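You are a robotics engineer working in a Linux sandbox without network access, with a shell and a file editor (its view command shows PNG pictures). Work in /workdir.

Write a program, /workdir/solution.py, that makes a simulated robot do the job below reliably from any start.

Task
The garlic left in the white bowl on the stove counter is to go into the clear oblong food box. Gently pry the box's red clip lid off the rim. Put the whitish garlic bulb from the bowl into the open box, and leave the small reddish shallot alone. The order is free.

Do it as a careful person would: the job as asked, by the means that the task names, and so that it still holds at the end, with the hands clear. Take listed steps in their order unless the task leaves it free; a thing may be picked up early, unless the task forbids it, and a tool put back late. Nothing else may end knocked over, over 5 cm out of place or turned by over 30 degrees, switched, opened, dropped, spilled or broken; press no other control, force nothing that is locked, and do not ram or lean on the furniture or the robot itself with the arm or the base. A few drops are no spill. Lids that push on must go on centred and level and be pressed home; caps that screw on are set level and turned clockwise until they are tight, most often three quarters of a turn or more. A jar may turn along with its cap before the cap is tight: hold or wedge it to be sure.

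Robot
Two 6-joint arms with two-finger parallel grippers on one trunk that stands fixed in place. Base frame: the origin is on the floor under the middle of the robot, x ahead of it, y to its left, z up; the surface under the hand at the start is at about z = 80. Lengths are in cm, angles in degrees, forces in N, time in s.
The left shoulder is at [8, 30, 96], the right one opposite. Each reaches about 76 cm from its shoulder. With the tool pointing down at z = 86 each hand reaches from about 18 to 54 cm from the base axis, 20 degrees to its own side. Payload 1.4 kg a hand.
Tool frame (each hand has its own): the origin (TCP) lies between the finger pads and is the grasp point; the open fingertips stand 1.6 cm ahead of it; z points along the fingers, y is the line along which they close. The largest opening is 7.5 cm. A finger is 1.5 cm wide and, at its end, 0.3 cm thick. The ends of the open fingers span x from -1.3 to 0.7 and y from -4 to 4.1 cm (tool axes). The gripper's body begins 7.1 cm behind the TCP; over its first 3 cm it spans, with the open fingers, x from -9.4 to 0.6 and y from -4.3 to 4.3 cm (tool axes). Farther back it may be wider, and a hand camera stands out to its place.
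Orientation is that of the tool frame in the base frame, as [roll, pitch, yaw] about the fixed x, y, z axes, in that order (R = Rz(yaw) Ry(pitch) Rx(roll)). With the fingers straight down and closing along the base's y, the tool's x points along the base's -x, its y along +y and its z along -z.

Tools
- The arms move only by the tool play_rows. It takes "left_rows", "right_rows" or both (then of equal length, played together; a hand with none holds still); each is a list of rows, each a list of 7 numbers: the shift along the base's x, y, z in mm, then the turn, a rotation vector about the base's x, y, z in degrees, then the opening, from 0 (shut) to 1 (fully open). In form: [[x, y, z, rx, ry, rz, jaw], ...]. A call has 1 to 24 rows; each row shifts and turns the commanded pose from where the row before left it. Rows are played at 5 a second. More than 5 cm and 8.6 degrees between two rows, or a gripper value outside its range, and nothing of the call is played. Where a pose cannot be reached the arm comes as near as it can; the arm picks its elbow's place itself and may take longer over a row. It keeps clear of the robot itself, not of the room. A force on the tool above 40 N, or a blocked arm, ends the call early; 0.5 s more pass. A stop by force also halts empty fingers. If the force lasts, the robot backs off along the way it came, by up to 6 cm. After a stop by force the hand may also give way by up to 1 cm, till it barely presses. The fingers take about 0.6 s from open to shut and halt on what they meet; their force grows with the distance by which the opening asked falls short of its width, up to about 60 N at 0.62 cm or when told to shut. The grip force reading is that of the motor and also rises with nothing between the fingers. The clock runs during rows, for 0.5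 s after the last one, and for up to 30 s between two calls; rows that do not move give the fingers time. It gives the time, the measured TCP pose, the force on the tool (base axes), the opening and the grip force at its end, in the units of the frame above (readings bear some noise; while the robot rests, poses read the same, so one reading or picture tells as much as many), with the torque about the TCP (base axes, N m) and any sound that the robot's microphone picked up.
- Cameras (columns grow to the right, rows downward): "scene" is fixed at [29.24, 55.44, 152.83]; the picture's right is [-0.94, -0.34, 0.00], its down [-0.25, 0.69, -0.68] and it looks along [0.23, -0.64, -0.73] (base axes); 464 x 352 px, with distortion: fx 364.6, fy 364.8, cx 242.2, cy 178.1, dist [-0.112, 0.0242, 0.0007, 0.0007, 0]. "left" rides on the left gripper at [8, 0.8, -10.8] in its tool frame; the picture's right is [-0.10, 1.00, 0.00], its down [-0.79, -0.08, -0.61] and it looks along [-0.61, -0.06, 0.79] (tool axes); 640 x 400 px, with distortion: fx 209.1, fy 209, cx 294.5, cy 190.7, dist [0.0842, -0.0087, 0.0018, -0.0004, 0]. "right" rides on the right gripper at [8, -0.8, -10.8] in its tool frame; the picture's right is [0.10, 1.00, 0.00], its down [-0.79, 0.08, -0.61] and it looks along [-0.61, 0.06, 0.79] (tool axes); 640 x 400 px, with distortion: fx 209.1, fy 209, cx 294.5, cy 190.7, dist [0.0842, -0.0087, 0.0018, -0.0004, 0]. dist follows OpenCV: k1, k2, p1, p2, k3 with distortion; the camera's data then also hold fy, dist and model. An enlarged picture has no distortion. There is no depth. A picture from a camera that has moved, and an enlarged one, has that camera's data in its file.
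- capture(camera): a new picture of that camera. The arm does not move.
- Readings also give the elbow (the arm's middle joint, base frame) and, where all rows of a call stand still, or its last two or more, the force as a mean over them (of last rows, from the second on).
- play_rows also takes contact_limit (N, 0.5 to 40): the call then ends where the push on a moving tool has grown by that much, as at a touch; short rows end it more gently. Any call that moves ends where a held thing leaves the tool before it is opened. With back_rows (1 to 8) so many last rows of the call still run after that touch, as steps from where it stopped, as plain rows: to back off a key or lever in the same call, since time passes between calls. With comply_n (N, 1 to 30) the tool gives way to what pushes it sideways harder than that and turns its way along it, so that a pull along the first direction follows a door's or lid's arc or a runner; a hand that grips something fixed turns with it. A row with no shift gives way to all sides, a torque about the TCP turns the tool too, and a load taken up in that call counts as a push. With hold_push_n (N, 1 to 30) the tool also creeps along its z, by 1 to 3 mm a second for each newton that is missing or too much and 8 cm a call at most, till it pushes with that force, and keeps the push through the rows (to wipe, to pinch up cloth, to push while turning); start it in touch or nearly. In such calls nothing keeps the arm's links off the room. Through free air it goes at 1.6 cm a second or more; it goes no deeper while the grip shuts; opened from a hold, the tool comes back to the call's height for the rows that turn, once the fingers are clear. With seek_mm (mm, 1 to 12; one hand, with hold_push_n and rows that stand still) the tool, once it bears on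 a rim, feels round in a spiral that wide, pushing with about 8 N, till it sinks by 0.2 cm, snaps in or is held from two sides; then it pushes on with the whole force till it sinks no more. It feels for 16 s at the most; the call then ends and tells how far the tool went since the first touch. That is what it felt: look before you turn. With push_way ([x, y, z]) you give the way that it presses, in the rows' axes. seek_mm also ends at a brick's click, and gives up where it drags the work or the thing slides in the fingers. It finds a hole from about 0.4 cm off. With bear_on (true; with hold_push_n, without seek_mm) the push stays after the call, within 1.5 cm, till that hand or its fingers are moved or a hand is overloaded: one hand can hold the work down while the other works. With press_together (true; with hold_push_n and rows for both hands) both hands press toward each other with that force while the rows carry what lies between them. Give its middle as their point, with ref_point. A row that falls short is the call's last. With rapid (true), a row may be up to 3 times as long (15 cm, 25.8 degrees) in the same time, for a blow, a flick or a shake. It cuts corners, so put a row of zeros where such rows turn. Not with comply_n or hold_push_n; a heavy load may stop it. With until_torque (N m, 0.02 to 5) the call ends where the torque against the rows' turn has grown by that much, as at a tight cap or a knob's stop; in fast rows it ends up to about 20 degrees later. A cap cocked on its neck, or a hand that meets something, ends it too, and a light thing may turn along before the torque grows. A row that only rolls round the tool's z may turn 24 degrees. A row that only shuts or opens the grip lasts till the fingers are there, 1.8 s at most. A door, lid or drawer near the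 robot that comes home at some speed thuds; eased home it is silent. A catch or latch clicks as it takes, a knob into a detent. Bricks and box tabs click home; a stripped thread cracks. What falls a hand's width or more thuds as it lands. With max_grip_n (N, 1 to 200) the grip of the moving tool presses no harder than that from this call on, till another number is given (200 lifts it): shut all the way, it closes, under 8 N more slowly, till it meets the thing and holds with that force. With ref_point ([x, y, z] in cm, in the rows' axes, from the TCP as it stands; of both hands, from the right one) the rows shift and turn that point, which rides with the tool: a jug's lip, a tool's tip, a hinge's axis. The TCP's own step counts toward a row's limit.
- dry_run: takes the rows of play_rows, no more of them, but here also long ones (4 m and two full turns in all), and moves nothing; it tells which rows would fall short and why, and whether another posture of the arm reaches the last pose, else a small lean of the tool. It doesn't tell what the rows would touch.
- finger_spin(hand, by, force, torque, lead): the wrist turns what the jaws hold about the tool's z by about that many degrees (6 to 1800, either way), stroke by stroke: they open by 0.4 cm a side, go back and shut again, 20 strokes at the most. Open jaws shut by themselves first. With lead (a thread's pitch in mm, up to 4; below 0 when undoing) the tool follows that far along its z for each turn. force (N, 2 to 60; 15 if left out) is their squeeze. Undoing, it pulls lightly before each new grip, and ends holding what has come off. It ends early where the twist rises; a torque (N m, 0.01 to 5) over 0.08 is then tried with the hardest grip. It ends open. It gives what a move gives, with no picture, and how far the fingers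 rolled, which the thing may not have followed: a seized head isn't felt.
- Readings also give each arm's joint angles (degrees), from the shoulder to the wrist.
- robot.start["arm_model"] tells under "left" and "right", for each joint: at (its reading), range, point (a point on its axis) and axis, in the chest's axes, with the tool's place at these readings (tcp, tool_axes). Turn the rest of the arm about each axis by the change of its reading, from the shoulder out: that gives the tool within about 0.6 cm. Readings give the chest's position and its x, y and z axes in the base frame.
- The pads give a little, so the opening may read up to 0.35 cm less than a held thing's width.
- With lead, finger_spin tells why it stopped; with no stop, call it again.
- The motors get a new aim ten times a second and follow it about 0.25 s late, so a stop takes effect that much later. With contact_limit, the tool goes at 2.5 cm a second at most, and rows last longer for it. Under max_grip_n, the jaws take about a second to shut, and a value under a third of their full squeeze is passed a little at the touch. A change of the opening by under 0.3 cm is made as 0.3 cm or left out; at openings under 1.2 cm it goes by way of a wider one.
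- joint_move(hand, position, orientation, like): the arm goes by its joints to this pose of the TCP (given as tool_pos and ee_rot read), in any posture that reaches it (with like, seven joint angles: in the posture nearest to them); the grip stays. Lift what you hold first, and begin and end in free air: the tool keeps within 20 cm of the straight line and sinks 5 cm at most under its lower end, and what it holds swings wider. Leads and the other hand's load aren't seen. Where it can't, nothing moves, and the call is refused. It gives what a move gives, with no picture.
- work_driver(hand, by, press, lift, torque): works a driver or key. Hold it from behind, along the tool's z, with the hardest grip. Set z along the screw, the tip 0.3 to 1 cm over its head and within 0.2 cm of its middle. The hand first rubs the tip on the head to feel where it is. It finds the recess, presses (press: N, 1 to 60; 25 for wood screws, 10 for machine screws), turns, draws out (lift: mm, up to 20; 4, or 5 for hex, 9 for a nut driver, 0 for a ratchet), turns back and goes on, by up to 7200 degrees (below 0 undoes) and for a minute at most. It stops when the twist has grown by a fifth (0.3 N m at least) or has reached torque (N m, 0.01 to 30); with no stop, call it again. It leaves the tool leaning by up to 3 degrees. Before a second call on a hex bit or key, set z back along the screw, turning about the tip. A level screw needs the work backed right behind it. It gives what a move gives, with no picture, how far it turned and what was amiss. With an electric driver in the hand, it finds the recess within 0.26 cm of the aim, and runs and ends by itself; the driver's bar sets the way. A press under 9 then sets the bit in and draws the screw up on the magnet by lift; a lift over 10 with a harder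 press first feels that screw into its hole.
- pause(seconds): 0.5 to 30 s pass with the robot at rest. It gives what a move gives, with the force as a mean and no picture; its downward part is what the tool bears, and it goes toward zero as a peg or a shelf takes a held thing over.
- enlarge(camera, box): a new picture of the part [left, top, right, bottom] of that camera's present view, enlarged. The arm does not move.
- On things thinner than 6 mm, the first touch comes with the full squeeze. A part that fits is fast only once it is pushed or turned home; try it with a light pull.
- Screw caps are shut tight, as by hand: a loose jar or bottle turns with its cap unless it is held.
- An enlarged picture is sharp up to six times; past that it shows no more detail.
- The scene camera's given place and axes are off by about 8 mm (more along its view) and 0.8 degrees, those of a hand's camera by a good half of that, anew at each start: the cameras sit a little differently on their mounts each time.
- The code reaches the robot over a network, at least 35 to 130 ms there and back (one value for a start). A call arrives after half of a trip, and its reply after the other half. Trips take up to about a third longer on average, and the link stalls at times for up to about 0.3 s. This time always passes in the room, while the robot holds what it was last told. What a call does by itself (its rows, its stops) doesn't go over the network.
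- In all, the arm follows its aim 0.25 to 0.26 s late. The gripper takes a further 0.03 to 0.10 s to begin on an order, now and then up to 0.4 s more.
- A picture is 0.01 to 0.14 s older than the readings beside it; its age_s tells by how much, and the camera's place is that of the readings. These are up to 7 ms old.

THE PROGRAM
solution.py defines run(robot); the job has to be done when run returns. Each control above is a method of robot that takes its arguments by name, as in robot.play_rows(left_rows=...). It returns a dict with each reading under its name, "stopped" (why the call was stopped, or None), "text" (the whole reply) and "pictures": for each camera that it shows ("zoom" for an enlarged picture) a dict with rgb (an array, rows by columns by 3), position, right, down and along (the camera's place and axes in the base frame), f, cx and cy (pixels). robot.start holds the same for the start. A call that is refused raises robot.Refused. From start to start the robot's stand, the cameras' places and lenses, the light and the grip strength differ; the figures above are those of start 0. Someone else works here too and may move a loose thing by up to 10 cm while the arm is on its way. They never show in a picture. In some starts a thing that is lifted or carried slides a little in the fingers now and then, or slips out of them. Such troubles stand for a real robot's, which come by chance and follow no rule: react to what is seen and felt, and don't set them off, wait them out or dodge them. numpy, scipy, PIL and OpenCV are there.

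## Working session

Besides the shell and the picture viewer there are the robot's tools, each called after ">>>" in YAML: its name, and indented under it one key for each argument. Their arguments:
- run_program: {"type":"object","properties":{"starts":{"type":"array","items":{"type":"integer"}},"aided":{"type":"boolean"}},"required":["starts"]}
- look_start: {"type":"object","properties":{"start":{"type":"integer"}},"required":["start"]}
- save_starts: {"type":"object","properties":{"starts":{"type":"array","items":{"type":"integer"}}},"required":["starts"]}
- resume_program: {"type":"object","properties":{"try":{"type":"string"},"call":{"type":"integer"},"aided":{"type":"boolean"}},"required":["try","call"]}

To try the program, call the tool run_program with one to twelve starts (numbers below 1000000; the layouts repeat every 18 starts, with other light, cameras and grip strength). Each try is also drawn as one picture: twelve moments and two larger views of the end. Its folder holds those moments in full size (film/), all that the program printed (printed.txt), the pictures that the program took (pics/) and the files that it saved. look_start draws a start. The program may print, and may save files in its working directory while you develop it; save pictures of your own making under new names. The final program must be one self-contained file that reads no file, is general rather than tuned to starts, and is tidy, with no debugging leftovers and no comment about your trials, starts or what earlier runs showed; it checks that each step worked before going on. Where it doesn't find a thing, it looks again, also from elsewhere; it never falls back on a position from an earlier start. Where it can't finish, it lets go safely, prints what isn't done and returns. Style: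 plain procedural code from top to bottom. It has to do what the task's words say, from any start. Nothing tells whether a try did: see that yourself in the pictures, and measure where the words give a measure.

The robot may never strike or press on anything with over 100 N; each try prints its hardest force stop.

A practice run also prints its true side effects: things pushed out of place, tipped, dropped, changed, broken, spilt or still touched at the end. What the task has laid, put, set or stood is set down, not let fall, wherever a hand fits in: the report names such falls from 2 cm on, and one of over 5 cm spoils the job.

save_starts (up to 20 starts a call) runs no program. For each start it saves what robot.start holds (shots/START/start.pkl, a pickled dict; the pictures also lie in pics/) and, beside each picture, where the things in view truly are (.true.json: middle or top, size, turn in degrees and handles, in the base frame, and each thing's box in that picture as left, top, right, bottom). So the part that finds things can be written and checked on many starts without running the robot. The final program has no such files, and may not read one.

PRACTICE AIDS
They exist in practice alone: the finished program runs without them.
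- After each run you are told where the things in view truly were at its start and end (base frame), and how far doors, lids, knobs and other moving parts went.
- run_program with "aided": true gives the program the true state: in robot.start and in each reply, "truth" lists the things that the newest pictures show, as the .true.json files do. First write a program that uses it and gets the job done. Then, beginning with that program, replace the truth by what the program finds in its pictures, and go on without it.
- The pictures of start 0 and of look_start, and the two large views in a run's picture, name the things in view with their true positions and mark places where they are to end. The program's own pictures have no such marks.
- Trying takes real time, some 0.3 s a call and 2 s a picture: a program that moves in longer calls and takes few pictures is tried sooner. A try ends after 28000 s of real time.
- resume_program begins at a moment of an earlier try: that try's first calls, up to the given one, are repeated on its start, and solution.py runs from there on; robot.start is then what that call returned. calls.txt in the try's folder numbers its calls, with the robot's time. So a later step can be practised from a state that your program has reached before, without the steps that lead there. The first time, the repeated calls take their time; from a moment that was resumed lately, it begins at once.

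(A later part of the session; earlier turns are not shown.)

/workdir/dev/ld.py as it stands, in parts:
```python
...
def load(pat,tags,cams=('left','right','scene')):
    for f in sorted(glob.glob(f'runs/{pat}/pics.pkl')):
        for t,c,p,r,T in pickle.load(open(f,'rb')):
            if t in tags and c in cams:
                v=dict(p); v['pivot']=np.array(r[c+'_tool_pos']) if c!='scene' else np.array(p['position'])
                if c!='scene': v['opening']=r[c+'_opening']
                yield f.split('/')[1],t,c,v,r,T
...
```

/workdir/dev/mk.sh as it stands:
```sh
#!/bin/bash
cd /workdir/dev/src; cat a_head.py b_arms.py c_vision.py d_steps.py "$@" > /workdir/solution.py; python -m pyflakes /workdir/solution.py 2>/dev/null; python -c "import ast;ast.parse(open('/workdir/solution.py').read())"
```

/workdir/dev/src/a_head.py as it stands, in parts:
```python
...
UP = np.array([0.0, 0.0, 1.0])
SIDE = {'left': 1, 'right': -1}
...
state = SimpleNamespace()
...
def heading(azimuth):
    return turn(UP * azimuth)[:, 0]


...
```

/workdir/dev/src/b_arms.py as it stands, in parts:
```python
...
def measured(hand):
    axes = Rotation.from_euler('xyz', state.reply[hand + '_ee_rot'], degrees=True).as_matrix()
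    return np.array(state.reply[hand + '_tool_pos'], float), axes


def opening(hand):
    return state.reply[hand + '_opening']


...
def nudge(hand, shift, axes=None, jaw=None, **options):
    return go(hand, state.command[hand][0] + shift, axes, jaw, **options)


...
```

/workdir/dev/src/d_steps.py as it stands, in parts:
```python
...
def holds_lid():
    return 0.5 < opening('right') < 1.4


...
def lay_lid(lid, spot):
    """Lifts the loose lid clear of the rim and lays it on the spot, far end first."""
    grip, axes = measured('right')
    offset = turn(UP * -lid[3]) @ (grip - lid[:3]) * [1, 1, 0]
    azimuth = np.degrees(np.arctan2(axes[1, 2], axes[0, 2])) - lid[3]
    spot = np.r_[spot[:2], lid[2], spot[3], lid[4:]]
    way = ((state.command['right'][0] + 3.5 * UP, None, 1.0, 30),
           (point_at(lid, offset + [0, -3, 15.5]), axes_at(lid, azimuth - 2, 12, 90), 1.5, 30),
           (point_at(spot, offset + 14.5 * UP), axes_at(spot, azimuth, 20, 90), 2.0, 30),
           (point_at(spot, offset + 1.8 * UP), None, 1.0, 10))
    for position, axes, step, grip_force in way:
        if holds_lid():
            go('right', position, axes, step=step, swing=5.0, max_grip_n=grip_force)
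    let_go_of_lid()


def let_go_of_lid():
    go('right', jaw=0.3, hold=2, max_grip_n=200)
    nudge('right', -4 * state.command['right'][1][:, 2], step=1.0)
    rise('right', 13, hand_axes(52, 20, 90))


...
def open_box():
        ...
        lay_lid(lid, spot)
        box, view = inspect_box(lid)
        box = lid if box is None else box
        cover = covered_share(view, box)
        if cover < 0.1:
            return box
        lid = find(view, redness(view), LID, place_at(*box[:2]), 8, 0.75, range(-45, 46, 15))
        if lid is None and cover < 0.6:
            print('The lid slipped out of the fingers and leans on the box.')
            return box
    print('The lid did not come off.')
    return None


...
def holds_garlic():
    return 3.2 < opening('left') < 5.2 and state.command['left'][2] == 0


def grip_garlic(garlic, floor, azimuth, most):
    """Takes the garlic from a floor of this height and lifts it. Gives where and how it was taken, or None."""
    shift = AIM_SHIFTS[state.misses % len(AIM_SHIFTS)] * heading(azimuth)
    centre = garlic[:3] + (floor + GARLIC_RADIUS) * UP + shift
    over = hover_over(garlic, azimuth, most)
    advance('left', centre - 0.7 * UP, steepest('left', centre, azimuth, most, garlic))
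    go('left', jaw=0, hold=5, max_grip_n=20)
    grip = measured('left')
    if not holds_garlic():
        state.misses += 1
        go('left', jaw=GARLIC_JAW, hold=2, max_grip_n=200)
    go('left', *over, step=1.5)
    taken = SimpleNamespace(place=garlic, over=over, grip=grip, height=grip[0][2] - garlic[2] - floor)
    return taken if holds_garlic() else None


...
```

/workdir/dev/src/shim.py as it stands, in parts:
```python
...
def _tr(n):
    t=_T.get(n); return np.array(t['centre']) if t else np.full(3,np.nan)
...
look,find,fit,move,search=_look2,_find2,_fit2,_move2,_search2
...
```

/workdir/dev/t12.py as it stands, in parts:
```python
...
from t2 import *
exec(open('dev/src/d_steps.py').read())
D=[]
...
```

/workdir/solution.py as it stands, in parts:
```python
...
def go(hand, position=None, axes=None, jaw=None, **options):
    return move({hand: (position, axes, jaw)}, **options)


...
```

```bash
cd /workdir; sed -n '53,55p' runs/038_start50/calls.txt; cat > dev/src/peek.py <<'E'

def _run(robot):
    state.robot, state.reply, state.popped, state.misses = robot, robot.start, True, 0
    state.command = {hand: (*measured(hand), 0) for hand in SIDE}
    p, R = measured('left'); print(p, opening('left'), state.reply['left_finger_force'], _tr('garlic bulb'), np.degrees(np.arcsin(-R[2, 2])).round())
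    for k in range(3):
        nudge('left', 3.2 * UP - 1.3 * heading(-20), step=1.5); look('left')
        print(measured('left')[0], opening('left'), state.reply['left_finger_force'], _tr('garlic bulb'))
E
dev/mk.sh shim.py peek.py
```

```text
53 70.4 s play_rows
54 73.4 s play_rows
55 76.3 s play_rows
```

>>> resume_program:
  try: "038_start50"
  call: 54
  aided: true

```text
start 50: the program ran to its end; ended at 79 s after 6 calls; force stops 0; side effects: garlic bulb was let fall 4 cm into its place; picture: runs/039_start50/film.png
truly, at the start (base frame, cm): food box middle [51.5, -11.0, 83.4], turned -90.0 degrees; garlic bulb middle [68.5, 6.4, 83.5], turned -90.0 degrees; shallot middle [47.5, 25.0, 81.7], turned -90.0 degrees; food box lid middle [51.5, -11.0, 86.6], turned -90.0 degrees; tomato sauce bottle middle [63.0, 31.2, 91.8], turned -90.0 degrees; sugar jar middle [68.0, 20.5, 90.7], turned -90.0 degrees; annatto oil bottle middle [71.0, -33.5, 91.8], turned -90.0 degrees; sugar jar lid middle [68.0, 20.5, 100.5], turned -90.0 degrees; stock powder jar middle [74.0, 35.8, 91.2], turned -90.0 degrees; pan lid middle [71.5, -13.6, 85.6], turned -90.0 degrees; brown plate middle [71.5, -13.6, 81.7], turned -90.0 degrees; stock powder jar lid middle [74.0, 35.8, 101.5], turned -90.0 degrees; serving bowl middle [68.5, 6.4, 83.6], turned -90.0 degrees; hob right zone button middle [65.0, 64.0, 86.0], slid to -0.0 (shut 0.0, open 0.2)
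truly, at the end (base frame, cm): food box middle [50.6, -10.7, 83.4], turned -87.0 degrees; garlic bulb middle [66.7, 6.9, 83.5], turned -91.0 degrees; serving bowl middle [68.5, 6.4, 83.6], turned -90.0 degrees; sugar jar middle [68.0, 20.5, 90.7], turned -90.0 degrees; sugar jar lid middle [68.0, 20.5, 100.5], turned -90.0 degrees; food box lid middle [50.7, -32.1, 80.5], turned -107.0 degrees; tomato sauce bottle middle [63.0, 31.2, 91.8], turned -90.0 degrees; pan lid middle [71.5, -13.6, 85.6], turned -90.0 degrees; brown plate middle [71.5, -13.6, 81.7], turned -90.0 degrees; shallot middle [47.5, 25.0, 81.7], turned -90.0 degrees; stock powder jar middle [74.0, 35.8, 91.2], turned -90.0 degrees; stock powder jar lid middle [74.0, 35.8, 101.5], turned -90.0 degrees; lid rack middle [97.0, 9.0, 89.4], turned -90.0 degrees; annatto oil bottle middle [71.0, -33.5, 91.8], turned -90.0 degrees; dark soy sauce bottle middle [95.0, 28.0, 95.0], turned -90.0 degrees; utensil holder middle [93.5, -14.2, 90.5], turned -90.0 degrees
truly, parts that move: hob right zone button slides from 0 (shut) to 2 (open) mm: -0 at the start, -0 to -0 on the way, -0 at the end
[68.3  7.2 83.3] 4.15 18.7 [68.5  6.5 83.5] 43.0
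[66.8  7.9 84.1] 4.15 18.5 [66.9  7.1 84.1]
[65.8  8.3 87.6] 4.15 18.9 [66.   7.5 87.7]
79 run  STOP stopped in row 3 (left hand): the held thing left the tool; the commanded pose is now the measured one
[64.5  8.7 90.9] 0.0 2.8 [66.7  6.9 83.5]
t 78.6 looks 3
```

```bash
cd /workdir; python - <<'E'
import pickle,cv2,numpy as np,glob
P=pickle.load(open('runs/039_start50/pics.pkl','rb'))
ims=[p[2]['rgb'][110:270,215:375,::-1] for p in P]
for r,n in (('50','070'),('50','120'),('50','122'),('55','087'),('55','089')):
    f=glob.glob(f'runs/038_start{r}/pics/{n}_left.png'); ims.append(cv2.imread(f[0])[110:270,215:375])
cv2.imwrite('pics/a.png',np.hstack(ims))
E
```

```text
(no output)
```

View /workdir/pics/a.png

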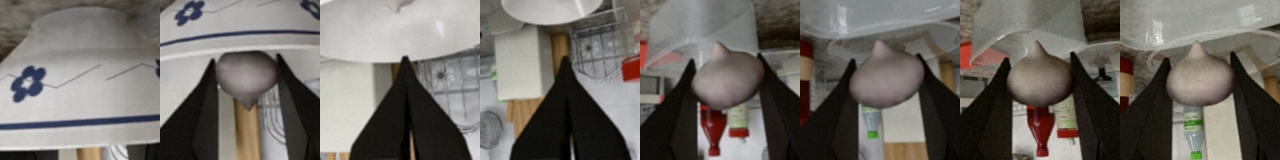

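```bash
cd /workdir; python - <<'E'
p='dev/src/d_steps.py'; s=open(p).read()
s=s.replace("""            go('right', position, axes, step=step, swing=5.0, max_grip_n=grip_force)
    let_go_of_lid()""","""            go('right', position, axes, step=step, swing=5.0, max_grip_n=grip_force)
    if not holds_lid():
        print('The lid slipped out of the fingers.')
    let_go_of_lid()""")
s=s.replace("print('The lid slipped out of the fingers and leans on the box.')","print('The lid leans on the box.')")
s=s.replace("""    taken = SimpleNamespace(place=garlic, over=over, grip=grip, height=grip[0][2] - garlic[2] - floor)
    return taken if holds_garlic() else None""","""    if not holds_garlic():
        print('The garlic did not stay in the fingers.')
        return None
    return SimpleNamespace(place=garlic, over=over, grip=grip, height=grip[0][2] - garlic[2] - floor)""")
open(p,'w').write(s)
E
dev/mk.sh; cp solution.py dev/clean_v5.py; awk 'length>120{print FILENAME": "FNR}' solution.py; grep -c -E 'shim|truth|_log|open\(' solution.py; grep -n '#' solution.py | grep -v -e '-----' | cut -c1-150; wc -l solution.py
```

```text
0
24:JOINT_STIFFNESS = np.array([80.0, 80.0, 80.0, 40.0, 10.0, 10.0])  # N m per radian
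31:# Outlines of the things, level by level: length, width, corner radius, height over the counter.
41:AIM_SHIFTS = (0.0, -0.9, 0.7)  # along the reach, taken in turn after each grip that closes on nothing
43:# Points on the outside of the hand, opened for the garlic, and on its camera (tool axes).
441:    if position[0] > 53:  # out from between the jars before going sideways
505:    shift[:2] -= np.clip(shift[:2], -0.5, 0.5)  # so flat a view tells the height well, the rest only roughly
552:        most_above = touch[0][2] - poses['right'][0][2] + 3.3  # keeps the lifted box from tilting far
805:    box = raised(seen, min(box[2] + 1 - seen[2], 0))  # a light press on the floor is better than a fall
879 solution.py
```

>>> run_program:
  starts: [58,59,60,61,62,63,64,65,66,67,68,69]

```text
start 58: the program ran to its end; ended at 92 s after 63 calls; force stops 0; side effects: none; picture: runs/040_start58/film.png
truly, at the start (base frame, cm): food box middle [46.5, -11.0, 83.4], turned -90.0 degrees; garlic bulb middle [63.5, 6.4, 83.5], turned -90.0 degrees; shallot middle [42.5, 25.0, 81.7], turned -90.0 degrees; tomato sauce bottle middle [58.0, 31.2, 91.8], turned -90.0 degrees; food box lid middle [46.5, -11.0, 86.6], turned -90.0 degrees; sugar jar middle [63.0, 20.5, 90.7], turned -90.0 degrees; annatto oil bottle middle [66.0, -33.5, 91.8], turned -90.0 degrees; sugar jar lid middle [63.0, 20.5, 100.5], turned -90.0 degrees; stock powder jar middle [69.0, 35.8, 91.2], turned -90.0 degrees; pan lid middle [66.5, -13.6, 85.6], turned -90.0 degrees; brown plate middle [66.5, -13.6, 81.7], turned -90.0 degrees; stock powder jar lid middle [69.0, 35.8, 101.5], turned -90.0 degrees; serving bowl middle [63.5, 6.4, 83.6], turned -90.0 degrees; hob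 right zone button middle [60.0, 64.0, 86.0], slid to -0.0 (shut 0.0, open 0.2); salt jar middle [81.0, -39.3, 89.9], turned -90.0 degrees; cooking wine bottle middle [83.0, 36.5, 92.3], turned -90.0 degrees
truly, at the end (base frame, cm): food box middle [46.1, -11.1, 83.4], turned -89.0 degrees; garlic bulb middle [47.6, -12.1, 82.5], turned -82.0 degrees; food box lid middle [46.4, -33.3, 80.5], turned -116.0 degrees; tomato sauce bottle middle [58.0, 31.2, 91.8], turned -90.0 degrees; sugar jar lid middle [63.0, 20.5, 100.5], turned -90.0 degrees; sugar jar middle [63.0, 20.5, 90.7], turned -90.0 degrees; annatto oil bottle middle [66.0, -33.5, 91.8], turned -90.0 degrees; stock powder jar lid middle [69.0, 35.8, 101.5], turned -90.0 degrees; stock powder jar middle [69.0, 35.8, 91.2], turned -90.0 degrees; pan lid middle [66.5, -13.6, 85.6], turned -90.0 degrees; brown plate middle [66.5, -13.6, 81.7], turned -90.0 degrees; serving bowl middle [63.5, 6.4, 83.6], turned -90.0 degrees; salt jar lid middle [81.0, -39.3, 99.0], turned -90.0 degrees
truly, parts that move: hob right zone button slides from 0 (shut) to 2 (open) mm: -0 at the start, -0 to -0 on the way, -0 at the end
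The lid slipped out of the fingers.
Done: the lid is off and the garlic lies in the box.

start 59: the program ran to its end; ended at 107 s after 74 calls; force stops 0; side effects: none; picture: runs/040_start59/film.png
truly, at the start (base frame, cm): food box middle [51.5, -11.0, 83.4], turned -90.0 degrees; garlic bulb middle [68.5, 6.4, 83.5], turned -90.0 degrees; shallot middle [47.5, 25.0, 81.7], turned -90.0 degrees; food box lid middle [51.5, -11.0, 86.6], turned -90.0 degrees; tomato sauce bottle middle [63.0, 31.2, 91.8], turned -90.0 degrees; sugar jar middle [68.0, 20.5, 90.7], turned -90.0 degrees; annatto oil bottle middle [71.0, -33.5, 91.8], turned -90.0 degrees; sugar jar lid middle [68.0, 20.5, 100.5], turned -90.0 degrees; stock powder jar middle [74.0, 35.8, 91.2], turned -90.0 degrees; pan lid middle [71.5, -13.6, 85.6], turned -90.0 degrees; brown plate middle [71.5, -13.6, 81.7], turned -90.0 degrees; stock powder jar lid middle [74.0, 35.8, 101.5], turned -90.0 degrees; serving bowl middle [68.5, 6.4, 83.6], turned -90.0 degrees; hob right zone button middle [65.0, 64.0, 86.0], slid to -0.0 (shut 0.0, open 0.2)
truly, at the end (base frame, cm): food box middle [51.3, -10.1, 83.4], turned -92.0 degrees; garlic bulb middle [52.6, -11.2, 82.5], turned -85.0 degrees; shallot middle [47.5, 25.0, 81.7], turned -90.0 degrees; food box lid middle [52.0, -31.6, 80.5], turned -119.0 degrees; tomato sauce bottle middle [63.0, 31.2, 91.8], turned -90.0 degrees; sugar jar lid middle [68.0, 20.5, 100.5], turned -90.0 degrees; sugar jar middle [68.0, 20.5, 90.7], turned -90.0 degrees; annatto oil bottle middle [71.0, -33.5, 91.8], turned -90.0 degrees; stock powder jar lid middle [74.0, 35.8, 101.5], turned -90.0 degrees; stock powder jar middle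 [74.0, 35.8, 91.2], turned -90.0 degrees; pan lid middle [71.5, -13.6, 85.6], turned -90.0 degrees; brown plate middle [71.5, -13.6, 81.7], turned -90.0 degrees; serving bowl middle [68.1, 6.2, 83.6], turned -92.0 degrees
truly, parts that move: hob right zone button slides from 0 (shut) to 2 (open) mm: -0 at the start, -0 to -0 on the way, -0 at the end
The garlic did not stay in the fingers.
Done: the lid is off and the garlic lies in the box.

start 60: the program ran to its end; ended at 124 s after 84 calls; force stops 0; side effects: none; picture: runs/040_start60/film.png
truly, at the start (base frame, cm): food box middle [51.5, -6.0, 83.4], turned -90.0 degrees; garlic bulb middle [68.5, 11.4, 83.5], turned -90.0 degrees; shallot middle [47.5, 30.0, 81.7], turned -90.0 degrees; tomato sauce bottle middle [63.0, 36.2, 91.8], turned -90.0 degrees; food box lid middle [51.5, -6.0, 86.6], turned -90.0 degrees; sugar jar middle [68.0, 25.5, 90.7], turned -90.0 degrees; sugar jar lid middle [68.0, 25.5, 100.5], turned -90.0 degrees; annatto oil bottle middle [71.0, -28.5, 91.8], turned -90.0 degrees; serving bowl middle [68.5, 11.4, 83.6], turned -90.0 degrees; stock powder jar middle [74.0, 40.8, 91.2], turned -90.0 degrees; stock powder jar lid middle [74.0, 40.8, 101.5], turned -90.0 degrees; pan lid middle [71.5, -8.6, 85.6], turned -90.0 degrees; brown plate middle [71.5, -8.6, 81.7], turned -90.0 degrees
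truly, at the end (base frame, cm): food box middle [51.6, -6.0, 83.4], turned -95.0 degrees; garlic bulb middle [51.8, -6.9, 82.4], turned -164.0 degrees; food box lid middle [52.0, -28.0, 80.5], turned -123.0 degrees; tomato sauce bottle middle [63.0, 36.2, 91.8], turned -90.0 degrees; sugar jar lid middle [68.0, 25.5, 100.5], turned -90.0 degrees; sugar jar middle [68.0, 25.5, 90.7], turned -90.0 degrees; annatto oil bottle middle [71.0, -28.5, 91.8], turned -90.0 degrees; stock powder jar lid middle [74.0, 40.8, 101.5], turned -90.0 degrees; stock powder jar middle [74.0, 40.8, 91.2], turned -90.0 degrees; serving bowl middle [69.2, 11.9, 83.6], turned -100.0 degrees; pan lid middle [71.5, -8.6, 85.6], turned -90.0 degrees; brown plate middle [71.5, -8.6, 81.7], turned -90.0 degrees
The garlic slipped out of the fingers.
Done: the lid is off and the garlic lies in the box.

start 61: the program ran to its end; ended at 89 s after 63 calls; force stops 0; side effects: none; picture: runs/040_start61/film.png
truly, at the start (base frame, cm): food box middle [46.5, -11.0, 83.4], turned -90.0 degrees; garlic bulb middle [63.5, 6.4, 83.5], turned -90.0 degrees; shallot middle [42.5, 25.0, 81.7], turned -90.0 degrees; tomato sauce bottle middle [58.0, 31.2, 91.8], turned -90.0 degrees; food box lid middle [46.5, -11.0, 86.6], turned -90.0 degrees; sugar jar middle [63.0, 20.5, 90.7], turned -90.0 degrees; annatto oil bottle middle [66.0, -33.5, 91.8], turned -90.0 degrees; sugar jar lid middle [63.0, 20.5, 100.5], turned -90.0 degrees; stock powder jar middle [69.0, 35.8, 91.2], turned -90.0 degrees; pan lid middle [66.5, -13.6, 85.6], turned -90.0 degrees; brown plate middle [66.5, -13.6, 81.7], turned -90.0 degrees; stock powder jar lid middle [69.0, 35.8, 101.5],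 turned -90.0 degrees; serving bowl middle [63.5, 6.4, 83.6], turned -90.0 degrees; hob right zone button middle [60.0, 64.0, 86.0], slid to -0.0 (shut 0.0, open 0.2); salt jar middle [81.0, -39.3, 89.9], turned -90.0 degrees; salt jar lid middle [81.0, -39.3, 99.0], turned -90.0 degrees
truly, at the end (base frame, cm): food box middle [46.4, -11.6, 83.4], turned -87.0 degrees; garlic bulb middle [47.5, -12.1, 82.5], turned -81.0 degrees; shallot middle [42.5, 25.0, 81.7], turned -90.0 degrees; food box lid middle [47.4, -32.0, 80.5], turned -114.0 degrees; tomato sauce bottle middle [58.0, 31.2, 91.8], turned -90.0 degrees; sugar jar lid middle [63.0, 20.5, 100.5], turned -90.0 degrees; sugar jar middle [63.0, 20.5, 90.7], turned -90.0 degrees; annatto oil bottle middle [66.0, -33.5, 91.8], turned -90.0 degrees; stock powder jar lid middle [69.0, 35.8, 101.5], turned -90.0 degrees; stock powder jar middle [69.0, 35.8, 91.2], turned -90.0 degrees; pan lid middle [66.5, -13.6, 85.6], turned -90.0 degrees; brown plate middle [66.5, -13.6, 81.7], turned -90.0 degrees; serving bowl middle [63.5, 6.4, 83.6], turned -90.0 degrees; salt jar lid middle [81.0, -39.3, 99.0], turned -90.0 degrees
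truly, parts that move: hob right zone button slides from 0 (shut) to 2 (open) mm: -0 at the start, -0 to -0 on the way, -0 at the end
Done: the lid is off and the garlic lies in the box.

start 62: the program ran to its end; ended at 91 s after 63 calls; force stops 0; side effects: none; picture: runs/040_start62/film.png
truly, at the start (base frame, cm): food box middle [51.5, -11.0, 83.4], turned -90.0 degrees; garlic bulb middle [68.5, 6.4, 83.5], turned -90.0 degrees; shallot middle [47.5, 25.0, 81.7], turned -90.0 degrees; food box lid middle [51.5, -11.0, 86.6], turned -90.0 degrees; tomato sauce bottle middle [63.0, 31.2, 91.8], turned -90.0 degrees; sugar jar middle [68.0, 20.5, 90.7], turned -90.0 degrees; annatto oil bottle middle [71.0, -33.5, 91.8], turned -90.0 degrees; sugar jar lid middle [68.0, 20.5, 100.5], turned -90.0 degrees; stock powder jar middle [74.0, 35.8, 91.2], turned -90.0 degrees; pan lid middle [71.5, -13.6, 85.6], turned -90.0 degrees; brown plate middle [71.5, -13.6, 81.7], turned -90.0 degrees; stock powder jar lid middle [74.0, 35.8, 101.5], turned -90.0 degrees; serving bowl middle [68.5, 6.4, 83.6], turned -90.0 degrees; hob right zone button middle [65.0, 64.0, 86.0], slid to -0.0 (shut 0.0, open 0.2)
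truly, at the end (base frame, cm): food box middle [50.7, -10.7, 83.4], turned -88.0 degrees; garlic bulb middle [51.5, -11.2, 82.5], turned -88.0 degrees; shallot middle [47.5, 25.0, 81.7], turned -90.0 degrees; food box lid middle [51.6, -32.4, 80.5], turned -116.0 degrees; tomato sauce bottle middle [63.0, 31.2, 91.8], turned -90.0 degrees; sugar jar lid middle [68.0, 20.5, 100.5], turned -90.0 degrees; sugar jar middle [68.0, 20.5, 90.7], turned -90.0 degrees; annatto oil bottle middle [71.0, -33.5, 91.8], turned -90.0 degrees; stock powder jar lid middle [74.0, 35.8, 101.5], turned -90.0 degrees; stock powder jar middle [74.0, 35.8, 91.2], turned -90.0 degrees; pan lid middle [71.5, -13.6, 85.6], turned -90.0 degrees; brown plate middle [71.5, -13.6, 81.7], turned -90.0 degrees; serving bowl middle [68.5, 6.4, 83.6], turned -90.0 degrees
truly, parts that move: hob right zone button slides from 0 (shut) to 2 (open) mm: -0 at the start, -0 to -0 on the way, -0 at the end
Done: the lid is off and the garlic lies in the box.

start 63: the program ran to its end; ended at 88 s after 62 calls; force stops 0; side effects: none; picture: runs/040_start63/film.png
truly, at the start (base frame, cm): food box middle [46.5, -11.0, 83.4], turned -90.0 degrees; garlic bulb middle [63.5, 6.4, 83.5], turned -90.0 degrees; shallot middle [42.5, 25.0, 81.7], turned -90.0 degrees; tomato sauce bottle middle [58.0, 31.2, 91.8], turned -90.0 degrees; food box lid middle [46.5, -11.0, 86.6], turned -90.0 degrees; sugar jar middle [63.0, 20.5, 90.7], turned -90.0 degrees; annatto oil bottle middle [66.0, -33.5, 91.8], turned -90.0 degrees; sugar jar lid middle [63.0, 20.5, 100.5], turned -90.0 degrees; stock powder jar middle [69.0, 35.8, 91.2], turned -90.0 degrees; pan lid middle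 [66.5, -13.6, 85.6], turned -90.0 degrees; brown plate middle [66.5, -13.6, 81.7], turned -90.0 degrees; stock powder jar lid middle [69.0, 35.8, 101.5], turned -90.0 degrees; serving bowl middle [63.5, 6.4, 83.6], turned -90.0 degrees; hob right zone button middle [60.0, 64.0, 86.0], slid to -0.0 (shut 0.0, open 0.2); salt jar middle [81.0, -39.3, 89.9], turned -90.0 degrees; salt jar lid middle [81.0, -39.3, 99.0], turned -90.0 degrees
truly, at the end (base frame, cm): food box middle [46.1, -10.5, 83.4], turned -86.0 degrees; garlic bulb middle [47.4, -11.1, 82.5], turned -79.0 degrees; shallot middle [42.5, 25.0, 81.7], turned -90.0 degrees; food box lid middle [46.1, -31.4, 80.5], turned -111.0 degrees; tomato sauce bottle middle [58.0, 31.2, 91.8], turned -90.0 degrees; sugar jar lid middle [63.0, 20.5, 100.5], turned -90.0 degrees; sugar jar middle [63.0, 20.5, 90.7], turned -90.0 degrees; annatto oil bottle middle [66.0, -33.5, 91.8], turned -90.0 degrees; stock powder jar lid middle [69.0, 35.8, 101.5], turned -90.0 degrees; stock powder jar middle [69.0, 35.8, 91.2], turned -90.0 degrees; pan lid middle [66.5, -13.6, 85.6], turned -90.0 degrees; brown plate middle [66.5, -13.6, 81.7], turned -90.0 degrees; serving bowl middle [63.5, 6.4, 83.6], turned -90.0 degrees; salt jar lid middle [81.0, -39.3, 99.0], turned -90.0 degrees
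truly, parts that move: hob right zone button slides from 0 (shut) to 2 (open) mm: -0 at the start, -0 to -0 on the way, -0 at the end
Done: the lid is off and the garlic lies in the box.

start 64: the program ran to its end; ended at 89 s after 63 calls; force stops 0; side effects: none; picture: runs/040_start64/film.png
truly, at the start (base frame, cm): food box middle [51.5, -11.0, 83.4], turned -90.0 degrees; garlic bulb middle [68.5, 6.4, 83.5], turned -90.0 degrees; shallot middle [47.5, 25.0, 81.7], turned -90.0 degrees; food box lid middle [51.5, -11.0, 86.6], turned -90.0 degrees; tomato sauce bottle middle [63.0, 31.2, 91.8], turned -90.0 degrees; sugar jar middle [68.0, 20.5, 90.7], turned -90.0 degrees; annatto oil bottle middle [71.0, -33.5, 91.8], turned -90.0 degrees; sugar jar lid middle [68.0, 20.5, 100.5], turned -90.0 degrees; stock powder jar middle [74.0, 35.8, 91.2], turned -90.0 degrees; pan lid middle [71.5, -13.6, 85.6], turned -90.0 degrees; brown plate middle [71.5, -13.6, 81.7], turned -90.0 degrees; stock powder jar lid middle [74.0, 35.8, 101.5], turned -90.0 degrees; serving bowl middle [68.5, 6.4, 83.6], turned -90.0 degrees; hob right zone button middle [65.0, 64.0, 86.0], slid to -0.0 (shut 0.0, open 0.2)
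truly, at the end (base frame, cm): food box middle [51.1, -10.4, 83.4], turned -86.0 degrees; garlic bulb middle [51.5, -10.3, 82.5], turned -79.0 degrees; shallot middle [47.5, 25.0, 81.7], turned -90.0 degrees; food box lid middle [52.1, -31.8, 80.5], turned -113.0 degrees; tomato sauce bottle middle [63.0, 31.2, 91.8], turned -90.0 degrees; sugar jar lid middle [68.0, 20.5, 100.5], turned -90.0 degrees; sugar jar middle [68.0, 20.5, 90.7], turned -90.0 degrees; annatto oil bottle middle [71.0, -33.5, 91.8], turned -90.0 degrees; stock powder jar lid middle [74.0, 35.8, 101.5], turned -90.0 degrees; stock powder jar middle [74.0, 35.8, 91.2], turned -90.0 degrees; pan lid middle [71.5, -13.6, 85.6], turned -90.0 degrees; brown plate middle [71.5, -13.6, 81.7], turned -90.0 degrees; serving bowl middle [68.5, 6.4, 83.6], turned -90.0 degrees
truly, parts that move: hob right zone button slides from 0 (shut) to 2 (open) mm: -0 at the start, -0 to -0 on the way, -0 at the end
Done: the lid is off and the garlic lies in the box.

start 65: the program ran to its end; ended at 91 s after 62 calls; force stops 0; side effects: none; picture: runs/040_start65/film.png
truly, at the start (base frame, cm): food box middle [46.5, -11.0, 83.4], turned -90.0 degrees; garlic bulb middle [63.5, 6.4, 83.5], turned -90.0 degrees; shallot middle [42.5, 25.0, 81.7], turned -90.0 degrees; tomato sauce bottle middle [58.0, 31.2, 91.8], turned -90.0 degrees; food box lid middle [46.5, -11.0, 86.6], turned -90.0 degrees; sugar jar middle [63.0, 20.5, 90.7], turned -90.0 degrees; annatto oil bottle middle [66.0, -33.5, 91.8], turned -90.0 degrees; sugar jar lid middle [63.0, 20.5, 100.5], turned -90.0 degrees; stock powder jar middle [69.0, 35.8, 91.2], turned -90.0 degrees; pan lid middle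 [66.5, -13.6, 85.6], turned -90.0 degrees; brown plate middle [66.5, -13.6, 81.7], turned -90.0 degrees; stock powder jar lid middle [69.0, 35.8, 101.5], turned -90.0 degrees; serving bowl middle [63.5, 6.4, 83.6], turned -90.0 degrees; hob right zone button middle [60.0, 64.0, 86.0], slid to -0.0 (shut 0.0, open 0.2); salt jar middle [81.0, -39.3, 89.9], turned -90.0 degrees; cooking wine bottle middle [83.0, 36.5, 92.3], turned -90.0 degrees
truly, at the end (base frame, cm): food box middle [46.5, -11.3, 83.4], turned -93.0 degrees; garlic bulb middle [47.7, -11.4, 82.5], turned -85.0 degrees; shallot middle [42.5, 25.0, 81.7], turned -90.0 degrees; food box lid middle [47.5, -33.1, 80.5], turned -122.0 degrees; tomato sauce bottle middle [58.0, 31.2, 91.8], turned -90.0 degrees; sugar jar lid middle [63.0, 20.5, 100.5], turned -90.0 degrees; sugar jar middle [63.0, 20.5, 90.7], turned -90.0 degrees; annatto oil bottle middle [66.0, -33.5, 91.8], turned -90.0 degrees; stock powder jar lid middle [69.0, 35.8, 101.5], turned -90.0 degrees; stock powder jar middle [69.0, 35.8, 91.2], turned -90.0 degrees; pan lid middle [66.5, -13.6, 85.6], turned -90.0 degrees; brown plate middle [66.5, -13.6, 81.7], turned -90.0 degrees; serving bowl middle [63.5, 6.4, 83.6], turned -90.0 degrees
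truly, parts that move: hob right zone button slides from 0 (shut) to 2 (open) mm: -0 at the start, -0 to -0 on the way, -0 at the end
Done: the lid is off and the garlic lies in the box.

start 66: the program ran to its end; ended at 93 s after 62 calls; force stops 0; side effects: none; picture: runs/040_start66/film.png
truly, at the start (base frame, cm): food box middle [51.5, -11.0, 83.4], turned -90.0 degrees; garlic bulb middle [68.5, 6.4, 83.5], turned -90.0 degrees; shallot middle [47.5, 25.0, 81.7], turned -90.0 degrees; food box lid middle [51.5, -11.0, 86.6], turned -90.0 degrees; tomato sauce bottle middle [63.0, 31.2, 91.8], turned -90.0 degrees; sugar jar middle [68.0, 20.5, 90.7], turned -90.0 degrees; annatto oil bottle middle [71.0, -33.5, 91.8], turned -90.0 degrees; sugar jar lid middle [68.0, 20.5, 100.5], turned -90.0 degrees; stock powder jar middle [74.0, 35.8, 91.2], turned -90.0 degrees; pan lid middle [71.5, -13.6, 85.6], turned -90.0 degrees; brown plate middle [71.5, -13.6, 81.7], turned -90.0 degrees; stock powder jar lid middle [74.0, 35.8, 101.5], turned -90.0 degrees; serving bowl middle [68.5, 6.4, 83.6], turned -90.0 degrees; hob right zone button middle [65.0, 64.0, 86.0], slid to -0.0 (shut 0.0, open 0.2)
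truly, at the end (base frame, cm): food box middle [51.5, -10.6, 83.4], turned -92.0 degrees; garlic bulb middle [52.6, -11.6, 82.5], turned -85.0 degrees; shallot middle [47.5, 25.0, 81.7], turned -90.0 degrees; food box lid middle [52.1, -33.3, 80.5], turned -123.0 degrees; tomato sauce bottle middle [63.0, 31.2, 91.8], turned -90.0 degrees; sugar jar lid middle [68.0, 20.5, 100.5], turned -90.0 degrees; sugar jar middle [68.0, 20.5, 90.7], turned -90.0 degrees; annatto oil bottle middle [71.0, -33.5, 91.8], turned -90.0 degrees; stock powder jar lid middle [74.0, 35.8, 101.5], turned -90.0 degrees; stock powder jar middle [74.0, 35.8, 91.2], turned -90.0 degrees; pan lid middle [71.5, -13.6, 85.6], turned -90.0 degrees; brown plate middle [71.5, -13.6, 81.7], turned -90.0 degrees; serving bowl middle [68.5, 6.4, 83.6], turned -90.0 degrees
truly, parts that move: hob right zone button slides from 0 (shut) to 2 (open) mm: -0 at the start, -0 to -0 on the way, -0 at the end
Done: the lid is off and the garlic lies in the box.

start 67: the program ran to its end; ended at 90 s after 63 calls; force stops 0; side effects: none; picture: runs/040_start67/film.png
truly, at the start (base frame, cm): food box middle [46.5, -11.0, 83.4], turned -90.0 degrees; garlic bulb middle [63.5, 6.4, 83.5], turned -90.0 degrees; shallot middle [42.5, 25.0, 81.7], turned -90.0 degrees; tomato sauce bottle middle [58.0, 31.2, 91.8], turned -90.0 degrees; food box lid middle [46.5, -11.0, 86.6], turned -90.0 degrees; sugar jar middle [63.0, 20.5, 90.7], turned -90.0 degrees; annatto oil bottle middle [66.0, -33.5, 91.8], turned -90.0 degrees; sugar jar lid middle [63.0, 20.5, 100.5], turned -90.0 degrees; stock powder jar middle [69.0, 35.8, 91.2], turned -90.0 degrees; pan lid middle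 [66.5, -13.6, 85.6], turned -90.0 degrees; brown plate middle [66.5, -13.6, 81.7], turned -90.0 degrees; serving bowl middle [63.5, 6.4, 83.6], turned -90.0 degrees; hob right zone button middle [60.0, 64.0, 86.0], slid to -0.0 (shut 0.0, open 0.2); salt jar middle [81.0, -39.3, 89.9], turned -90.0 degrees; salt jar lid middle [81.0, -39.3, 99.0], turned -90.0 degrees; cooking wine bottle middle [83.0, 36.5, 92.3], turned -90.0 degrees
truly, at the end (base frame, cm): food box middle [46.8, -10.4, 83.4], turned -97.0 degrees; garlic bulb middle [48.1, -11.5, 82.5], turned -90.0 degrees; food box lid middle [47.2, -34.4, 80.5], turned -120.0 degrees; tomato sauce bottle middle [58.0, 31.2, 91.8], turned -90.0 degrees; sugar jar lid middle [63.0, 20.5, 100.5], turned -90.0 degrees; sugar jar middle [63.0, 20.5, 90.7], turned -90.0 degrees; annatto oil bottle middle [66.0, -33.5, 91.8], turned -90.0 degrees; stock powder jar lid middle [69.0, 35.8, 101.5], turned -90.0 degrees; stock powder jar middle [69.0, 35.8, 91.2], turned -90.0 degrees; pan lid middle [66.5, -13.6, 85.6], turned -90.0 degrees; brown plate middle [66.5, -13.6, 81.7], turned -90.0 degrees; serving bowl middle [63.6, 6.3, 83.6], turned -92.0 degrees; salt jar lid middle [81.0, -39.3, 99.0], turned -90.0 degrees
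truly, parts that move: hob right zone button slides from 0 (shut) to 2 (open) mm: -0 at the start, -0 to -0 on the way, -0 at the end
Done: the lid is off and the garlic lies in the box.

start 68: the program ran to its end; ended at 96 s after 66 calls; force stops 0; side effects: none; picture: runs/040_start68/film.png
truly, at the start (base frame, cm): food box middle [51.5, -11.0, 83.4], turned -90.0 degrees; garlic bulb middle [68.5, 6.4, 83.5], turned -90.0 degrees; shallot middle [47.5, 25.0, 81.7], turned -90.0 degrees; food box lid middle [51.5, -11.0, 86.6], turned -90.0 degrees; tomato sauce bottle middle [63.0, 31.2, 91.8], turned -90.0 degrees; sugar jar middle [68.0, 20.5, 90.7], turned -90.0 degrees; annatto oil bottle middle [71.0, -33.5, 91.8], turned -90.0 degrees; sugar jar lid middle [68.0, 20.5, 100.5], turned -90.0 degrees; stock powder jar middle [74.0, 35.8, 91.2], turned -90.0 degrees; pan lid middle [71.5, -13.6, 85.6], turned -90.0 degrees; brown plate middle [71.5, -13.6, 81.7], turned -90.0 degrees; stock powder jar lid middle [74.0, 35.8, 101.5], turned -90.0 degrees; serving bowl middle [68.5, 6.4, 83.6], turned -90.0 degrees; hob right zone button middle [65.0, 64.0, 86.0], slid to -0.0 (shut 0.0, open 0.2)
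truly, at the end (base frame, cm): food box middle [51.2, -10.9, 83.4], turned -88.0 degrees; garlic bulb middle [51.6, -10.7, 82.5], turned -86.0 degrees; food box lid middle [52.0, -31.8, 80.5], turned -115.0 degrees; tomato sauce bottle middle [63.0, 31.2, 91.8], turned -90.0 degrees; sugar jar lid middle [68.0, 20.5, 100.5], turned -90.0 degrees; sugar jar middle [68.0, 20.5, 90.7], turned -90.0 degrees; annatto oil bottle middle [71.0, -33.5, 91.8], turned -90.0 degrees; stock powder jar lid middle [74.0, 35.8, 101.5], turned -90.0 degrees; stock powder jar middle [74.0, 35.8, 91.2], turned -90.0 degrees; pan lid middle [71.5, -13.6, 85.6], turned -90.0 degrees; brown plate middle [71.5, -13.6, 81.7], turned -90.0 degrees; serving bowl middle [68.5, 6.4, 83.6], turned -90.0 degrees
truly, parts that move: hob right zone button slides from 0 (shut) to 2 (open) mm: -0 at the start, -0 to -0 on the way, -0 at the end
Done: the lid is off and the garlic lies in the box.

start 69: the program ran to its end; ended at 93 s after 65 calls; force stops 0; side effects: none; picture: runs/040_start69/film.png
truly, at the start (base frame, cm): food box middle [51.5, -11.0, 83.4], turned -90.0 degrees; garlic bulb middle [68.5, 6.4, 83.5], turned -90.0 degrees; shallot middle [47.5, 25.0, 81.7], turned -90.0 degrees; food box lid middle [51.5, -11.0, 86.6], turned -90.0 degrees; tomato sauce bottle middle [63.0, 31.2, 91.8], turned -90.0 degrees; sugar jar middle [68.0, 20.5, 90.7], turned -90.0 degrees; annatto oil bottle middle [71.0, -33.5, 91.8], turned -90.0 degrees; sugar jar lid middle [68.0, 20.5, 100.5], turned -90.0 degrees; stock powder jar middle [74.0, 35.8, 91.2], turned -90.0 degrees; pan lid middle [71.5, -13.6, 85.6], turned -90.0 degrees; brown plate middle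 [71.5, -13.6, 81.7], turned -90.0 degrees; stock powder jar lid middle [74.0, 35.8, 101.5], turned -90.0 degrees; serving bowl middle [68.5, 6.4, 83.6], turned -90.0 degrees; hob right zone button middle [65.0, 64.0, 86.0], slid to -0.0 (shut 0.0, open 0.2)
truly, at the end (base frame, cm): food box middle [51.0, -11.0, 83.4], turned -91.0 degrees; garlic bulb middle [51.9, -11.0, 82.5], turned -86.0 degrees; shallot middle [47.5, 25.0, 81.7], turned -90.0 degrees; food box lid middle [52.6, -31.9, 80.5], turned -118.0 degrees; tomato sauce bottle middle [63.0, 31.2, 91.8], turned -90.0 degrees; sugar jar lid middle [68.0, 20.5, 100.5], turned -90.0 degrees; sugar jar middle [68.0, 20.5, 90.7], turned -90.0 degrees; annatto oil bottle middle [71.0, -33.5, 91.8], turned -90.0 degrees; stock powder jar lid middle [74.0, 35.8, 101.5], turned -90.0 degrees; stock powder jar middle [74.0, 35.8, 91.2], turned -90.0 degrees; pan lid middle [71.5, -13.6, 85.6], turned -90.0 degrees; brown plate middle [71.5, -13.6, 81.7], turned -90.0 degrees; serving bowl middle [68.5, 6.4, 83.6], turned -90.0 degrees
truly, parts that move: hob right zone button slides from 0 (shut) to 2 (open) mm: -0 at the start, -0 to -0 on the way, -0 at the end
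Done: the lid is off and the garlic lies in the box.
```

```bash
cd /workdir && cmp solution.py dev/clean_v5.py && echo same && wc -l solution.py && python3 -c "import ast;ast.parse(open('solution.py').read());print('parses')" && ls runs/040_start58 && cat runs/040_start58/printed.txt && cat runs/040_start58/calls.txt | cut -c1-220 | head -100
```

```text
same
879 solution.py
parses
calls.txt
film
film.png
pics
printed.txt
solution.py
The lid slipped out of the fingers.
Done: the lid is off and the garlic lies in the box.
1 1.2 s play_rows
2 2.4 s play_rows
3 2.4 s capture
4 3.4 s play_rows
5 3.5 s capture
6 7.0 s play_rows
7 7.8 s play_rows
8 7.8 s capture
9 9.1 s play_rows
10 10.5 s play_rows
11 11.2 s play_rows
12 11.3 s capture
13 13.2 s play_rows
14 16.5 s play_rows
15 17.5 s play_rows
16 18.3 s play_rows
17 18.4 s capture
18 19.8 s play_rows
19 20.6 s play_rows
20 20.7 s capture
21 22.5 s play_rows
22 23.6 s play_rows
23 25.5 s play_rows
24 27.1 s play_rows
25 28.2 s play_rows
26 29.4 s play_rows
27 31.4 s play_rows
28 32.4 s play_rows
29 33.6 s play_rows
30 34.8 s play_rows
31 36.1 s play_rows
32 37.7 s play_rows
33 40.4 s play_rows
34 44.3 s play_rows
35 45.7 s play_rows
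36 47.3 s play_rows
37 48.7 s play_rows
38 52.0 s play_rows
39 52.1 s capture
40 54.1 s play_rows
41 55.3 s play_rows
42 58.3 s play_rows
43 58.4 s capture
44 60.1 s play_rows
45 60.2 s capture
46 61.5 s play_rows
47 62.3 s play_rows
48 62.4 s capture
49 65.3 s play_rows
50 68.7 s play_rows
51 70.9 s play_rows
52 73.5 s play_rows
53 73.5 s capture
54 76.2 s play_rows
55 76.3 s capture
56 77.6 s play_rows
57 80.2 s play_rows
58 82.0 s play_rows
59 84.1 s play_rows
60 87.7 s play_rows
61 89.9 s play_rows
62 90.0 s capture
63 92.1 s play_rows
```

```bash
cd /workdir && grep -n "slipped out" -B40 -A25 solution.py | sed -n 1,170p; for d in runs/040_start*; do echo "== $d"; cat $d/printed.txt; done
```

```text
545-    if lid is None:
546-        return
547-    along = heading(lid[3] + 90)
548-    azimuth = reach_lid_end('left', lid, [-0.3, 7.5, 5.3], 12)
549-    if azimuth is not None:
550-        poses = {hand: measured(hand) for hand in SIDE}
551-        touch = poses['left']
552-        most_above = touch[0][2] - poses['right'][0][2] + 3.3  # keeps the lifted box from tilting far
553-        squeeze(poses, along, 6, 0)
554-        poses['left'] = touch[0] - 0.5 * along + 3.7 * UP, axes_at(lid, azimuth, -1, -90)
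555-        squeeze(poses, along, 8, 0)
556-        squeeze(poses, along, force, 0)
557-        jaw = 0
558-        while not state.popped and jaw < 0.33 and holds_lid():
559-            jaw += 0.044
560-            too_high = measured('left')[0][2] - measured('right')[0][2] - most_above
561-            poses['left'] = poses['left'][0] - max(too_high, 0) * UP, poses['left'][1]
562-            squeeze(poses, along, min(force + 24 * jaw, 25), jaw, hold=1)
563-        jaw += 0.1 if state.popped else 0
564-        squeeze(poses, along, 8, jaw)
565-        poses['left'] = touch[0] - 0.2 * along + 0.5 * UP, touch[1]
566-        squeeze(poses, along, 5, jaw)
567-        squeeze(poses, along, 0, jaw)
568-    leave_lid_end('left', lid)
569-
570-
571-def lay_lid(lid, spot):
572-    """Lifts the loose lid clear of the rim and lays it on the spot, far end first."""
573-    grip, axes = measured('right')
574-    offset = turn(UP * -lid[3]) @ (grip - lid[:3]) * [1, 1, 0]
575-    azimuth = np.degrees(np.arctan2(axes[1, 2], axes[0, 2])) - lid[3]
576-    spot = np.r_[spot[:2], lid[2], spot[3], lid[4:]]
577-    way = ((state.command['right'][0] + 3.5 * UP, None, 1.0, 30),
578-           (point_at(lid, offset + [0, -3, 15.5]), axes_at(lid, azimuth - 2, 12, 90), 1.5, 30),
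579-           (point_at(spot, offset + 14.5 * UP), axes_at(spot, azimuth, 20, 90), 2.0, 30),
580-           (point_at(spot, offset + 1.8 * UP), None, 1.0, 10))
581-    for position, axes, step, grip_force in way:
582-        if holds_lid():
583-            go('right', position, axes, step=step, swing=5.0, max_grip_n=grip_force)
584-    if not holds_lid():
585:        print('The lid slipped out of the fingers.')
586-    let_go_of_lid()
587-
588-
589-def let_go_of_lid():
590-    go('right', jaw=0.3, hold=2, max_grip_n=200)
591-    nudge('right', -4 * state.command['right'][1][:, 2], step=1.0)
592-    rise('right', 13, hand_axes(52, 20, 90))
593-
594-
595-def inspect_box(box):
596-    """The open box's place as the right hand sees it from above, or None, and the view."""
597-    view = look_at('right', box[:3], 19)
598-    return find(view, paleness(view), BOX, place_at(*box[:2]), 14, 0.7, range(-45, 46, 15)), view
599-
600-
601-def covered_share(view, box):
602-    """How much of the box's mouth the red lid hides."""
603-    mouth = np.array([(x, y, BOX[0][3]) for x in np.linspace(-4, 4, 5) for y in np.linspace(-6.5, 6.5, 9)])
604-    return np.mean(sample(view, redness(view), project(view, placed(mouth, box), box[4:])) > 0.4)
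605-
606-
607-def open_box():
608-    """Pries the lid off and lays it aside. Gives the open box's place, or None."""
609-    lid, force = None, 15
610-    for attempt in range(LID_ATTEMPTS):
--
783-        beside = box[:3] + height * UP + 14 * heading(115)
784-        go('left', beside, steepest('left', beside, -50, 46, box), step=2.0, swing=5.0)
785-        if not holds_garlic():
786-            return None
787-        view = look('left')
788-        seen = find(view, paleness(view), BOX, box, 14, 0.7, range(-45, 46, 15))
789-        if seen is not None:
790-            return seen
791-    return None
792-
793-
794-def set_garlic_down(box, height):
795-    """Lowers the garlic, held at this height over its underside, onto the floor of the box. True once let go there."""
796-    over = point_at(box, [0.6, 0, CARRY_HEIGHT - 0.5])
797-    high_axes = steepest('left', over, box[3] - 15, 54, box)
798-    go('left', over, high_axes, step=2.0, swing=5.0)
799-    if not holds_garlic():
800-        return False
801-    view = look('left')
802-    seen = refit(view, paleness(view), BOX, box, (1.5, 1.5, 0.5, 4, 1, 1, 1), 0.45)
803-    if seen is None:
804-        return False
805-    box = raised(seen, min(box[2] + 1 - seen[2], 0))  # a light press on the floor is better than a fall
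806-    down = point_at(box, [0.6, 0, np.clip(height, 1.5, 3) - 0.3])
807-    advance('left', np.r_[down[:2], measured('left')[0][2] - 1.5])
808-    if holds_garlic():
809-        advance('left', down, steepest('left', down, box[3] - 15, 54, box))
810-    if not holds_garlic():
811-        return False
812-    release_garlic((over + UP, high_axes))
813-    return True
814-
815-
816-def carry_garlic(taken, box):
817-    """Sets the held garlic down in the box or, failing that, back where it was taken."""
818-    for _ in range(3):
819-        seen = sight_box(np.r_[box[:2], taken.place[2], box[3], taken.place[4:]])
820-        if seen is not None and set_garlic_down(seen, taken.height):
821-            return
822-        if not holds_garlic():
823:            print('The garlic slipped out of the fingers.')
824-            return
825-    go('left', *taken.over, step=2.0)
826-    go('left', *taken.grip, step=1.0)
827-    release_garlic(taken.over)
828-
829-
830-def lies_in_box(view, box):
831-    garlic = spot_garlic(view, box, BOX_FLOOR, 7.5, 0.22)
832-    return garlic is not None and clearance(garlic[None, :3] + GARLIC_RADIUS * UP, BOX, box) < -1.2
833-
834-
835-def fill_box(bowl, box):
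836-    """Brings the garlic from the bowl into the box. True once it is seen to lie there."""
837-    for _ in range(GARLIC_ATTEMPTS):
838-        if bowl is None:
839-            park('left')
840-            bowl, _ = survey(BOWL, paleness, 0.8)
841-            park('right')
842-            if bowl is None:
843-                print('The bowl is not to be seen.')
844-                return False
845-        bowl, view = sight_bowl(bowl)
846-        if bowl is None:
847-            continue
848-        garlic = spot_in_bowl(view, bowl)
== runs/040_start58
The lid slipped out of the fingers.
Done: the lid is off and the garlic lies in the box.
== runs/040_start59
The garlic did not stay in the fingers.
Done: the lid is off and the garlic lies in the box.
== runs/040_start60
The garlic slipped out of the fingers.
Done: the lid is off and the garlic lies in the box.
== runs/040_start61
Done: the lid is off and the garlic lies in the box.
== runs/040_start62
Done: the lid is off and the garlic lies in the box.
== runs/040_start63
Done: the lid is off and the garlic lies in the box.
== runs/040_start64
Done: the lid is off and the garlic lies in the box.
== runs/040_start65
Done: the lid is off and the garlic lies in the box.
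== runs/040_start66
Done: the lid is off and the garlic lies in the box.
== runs/040_start67
Done: the lid is off and the garlic lies in the box.
== runs/040_start68
Done: the lid is off and the garlic lies in the box.
== runs/040_start69
Done: the lid is off and the garlic lies in the box.
```

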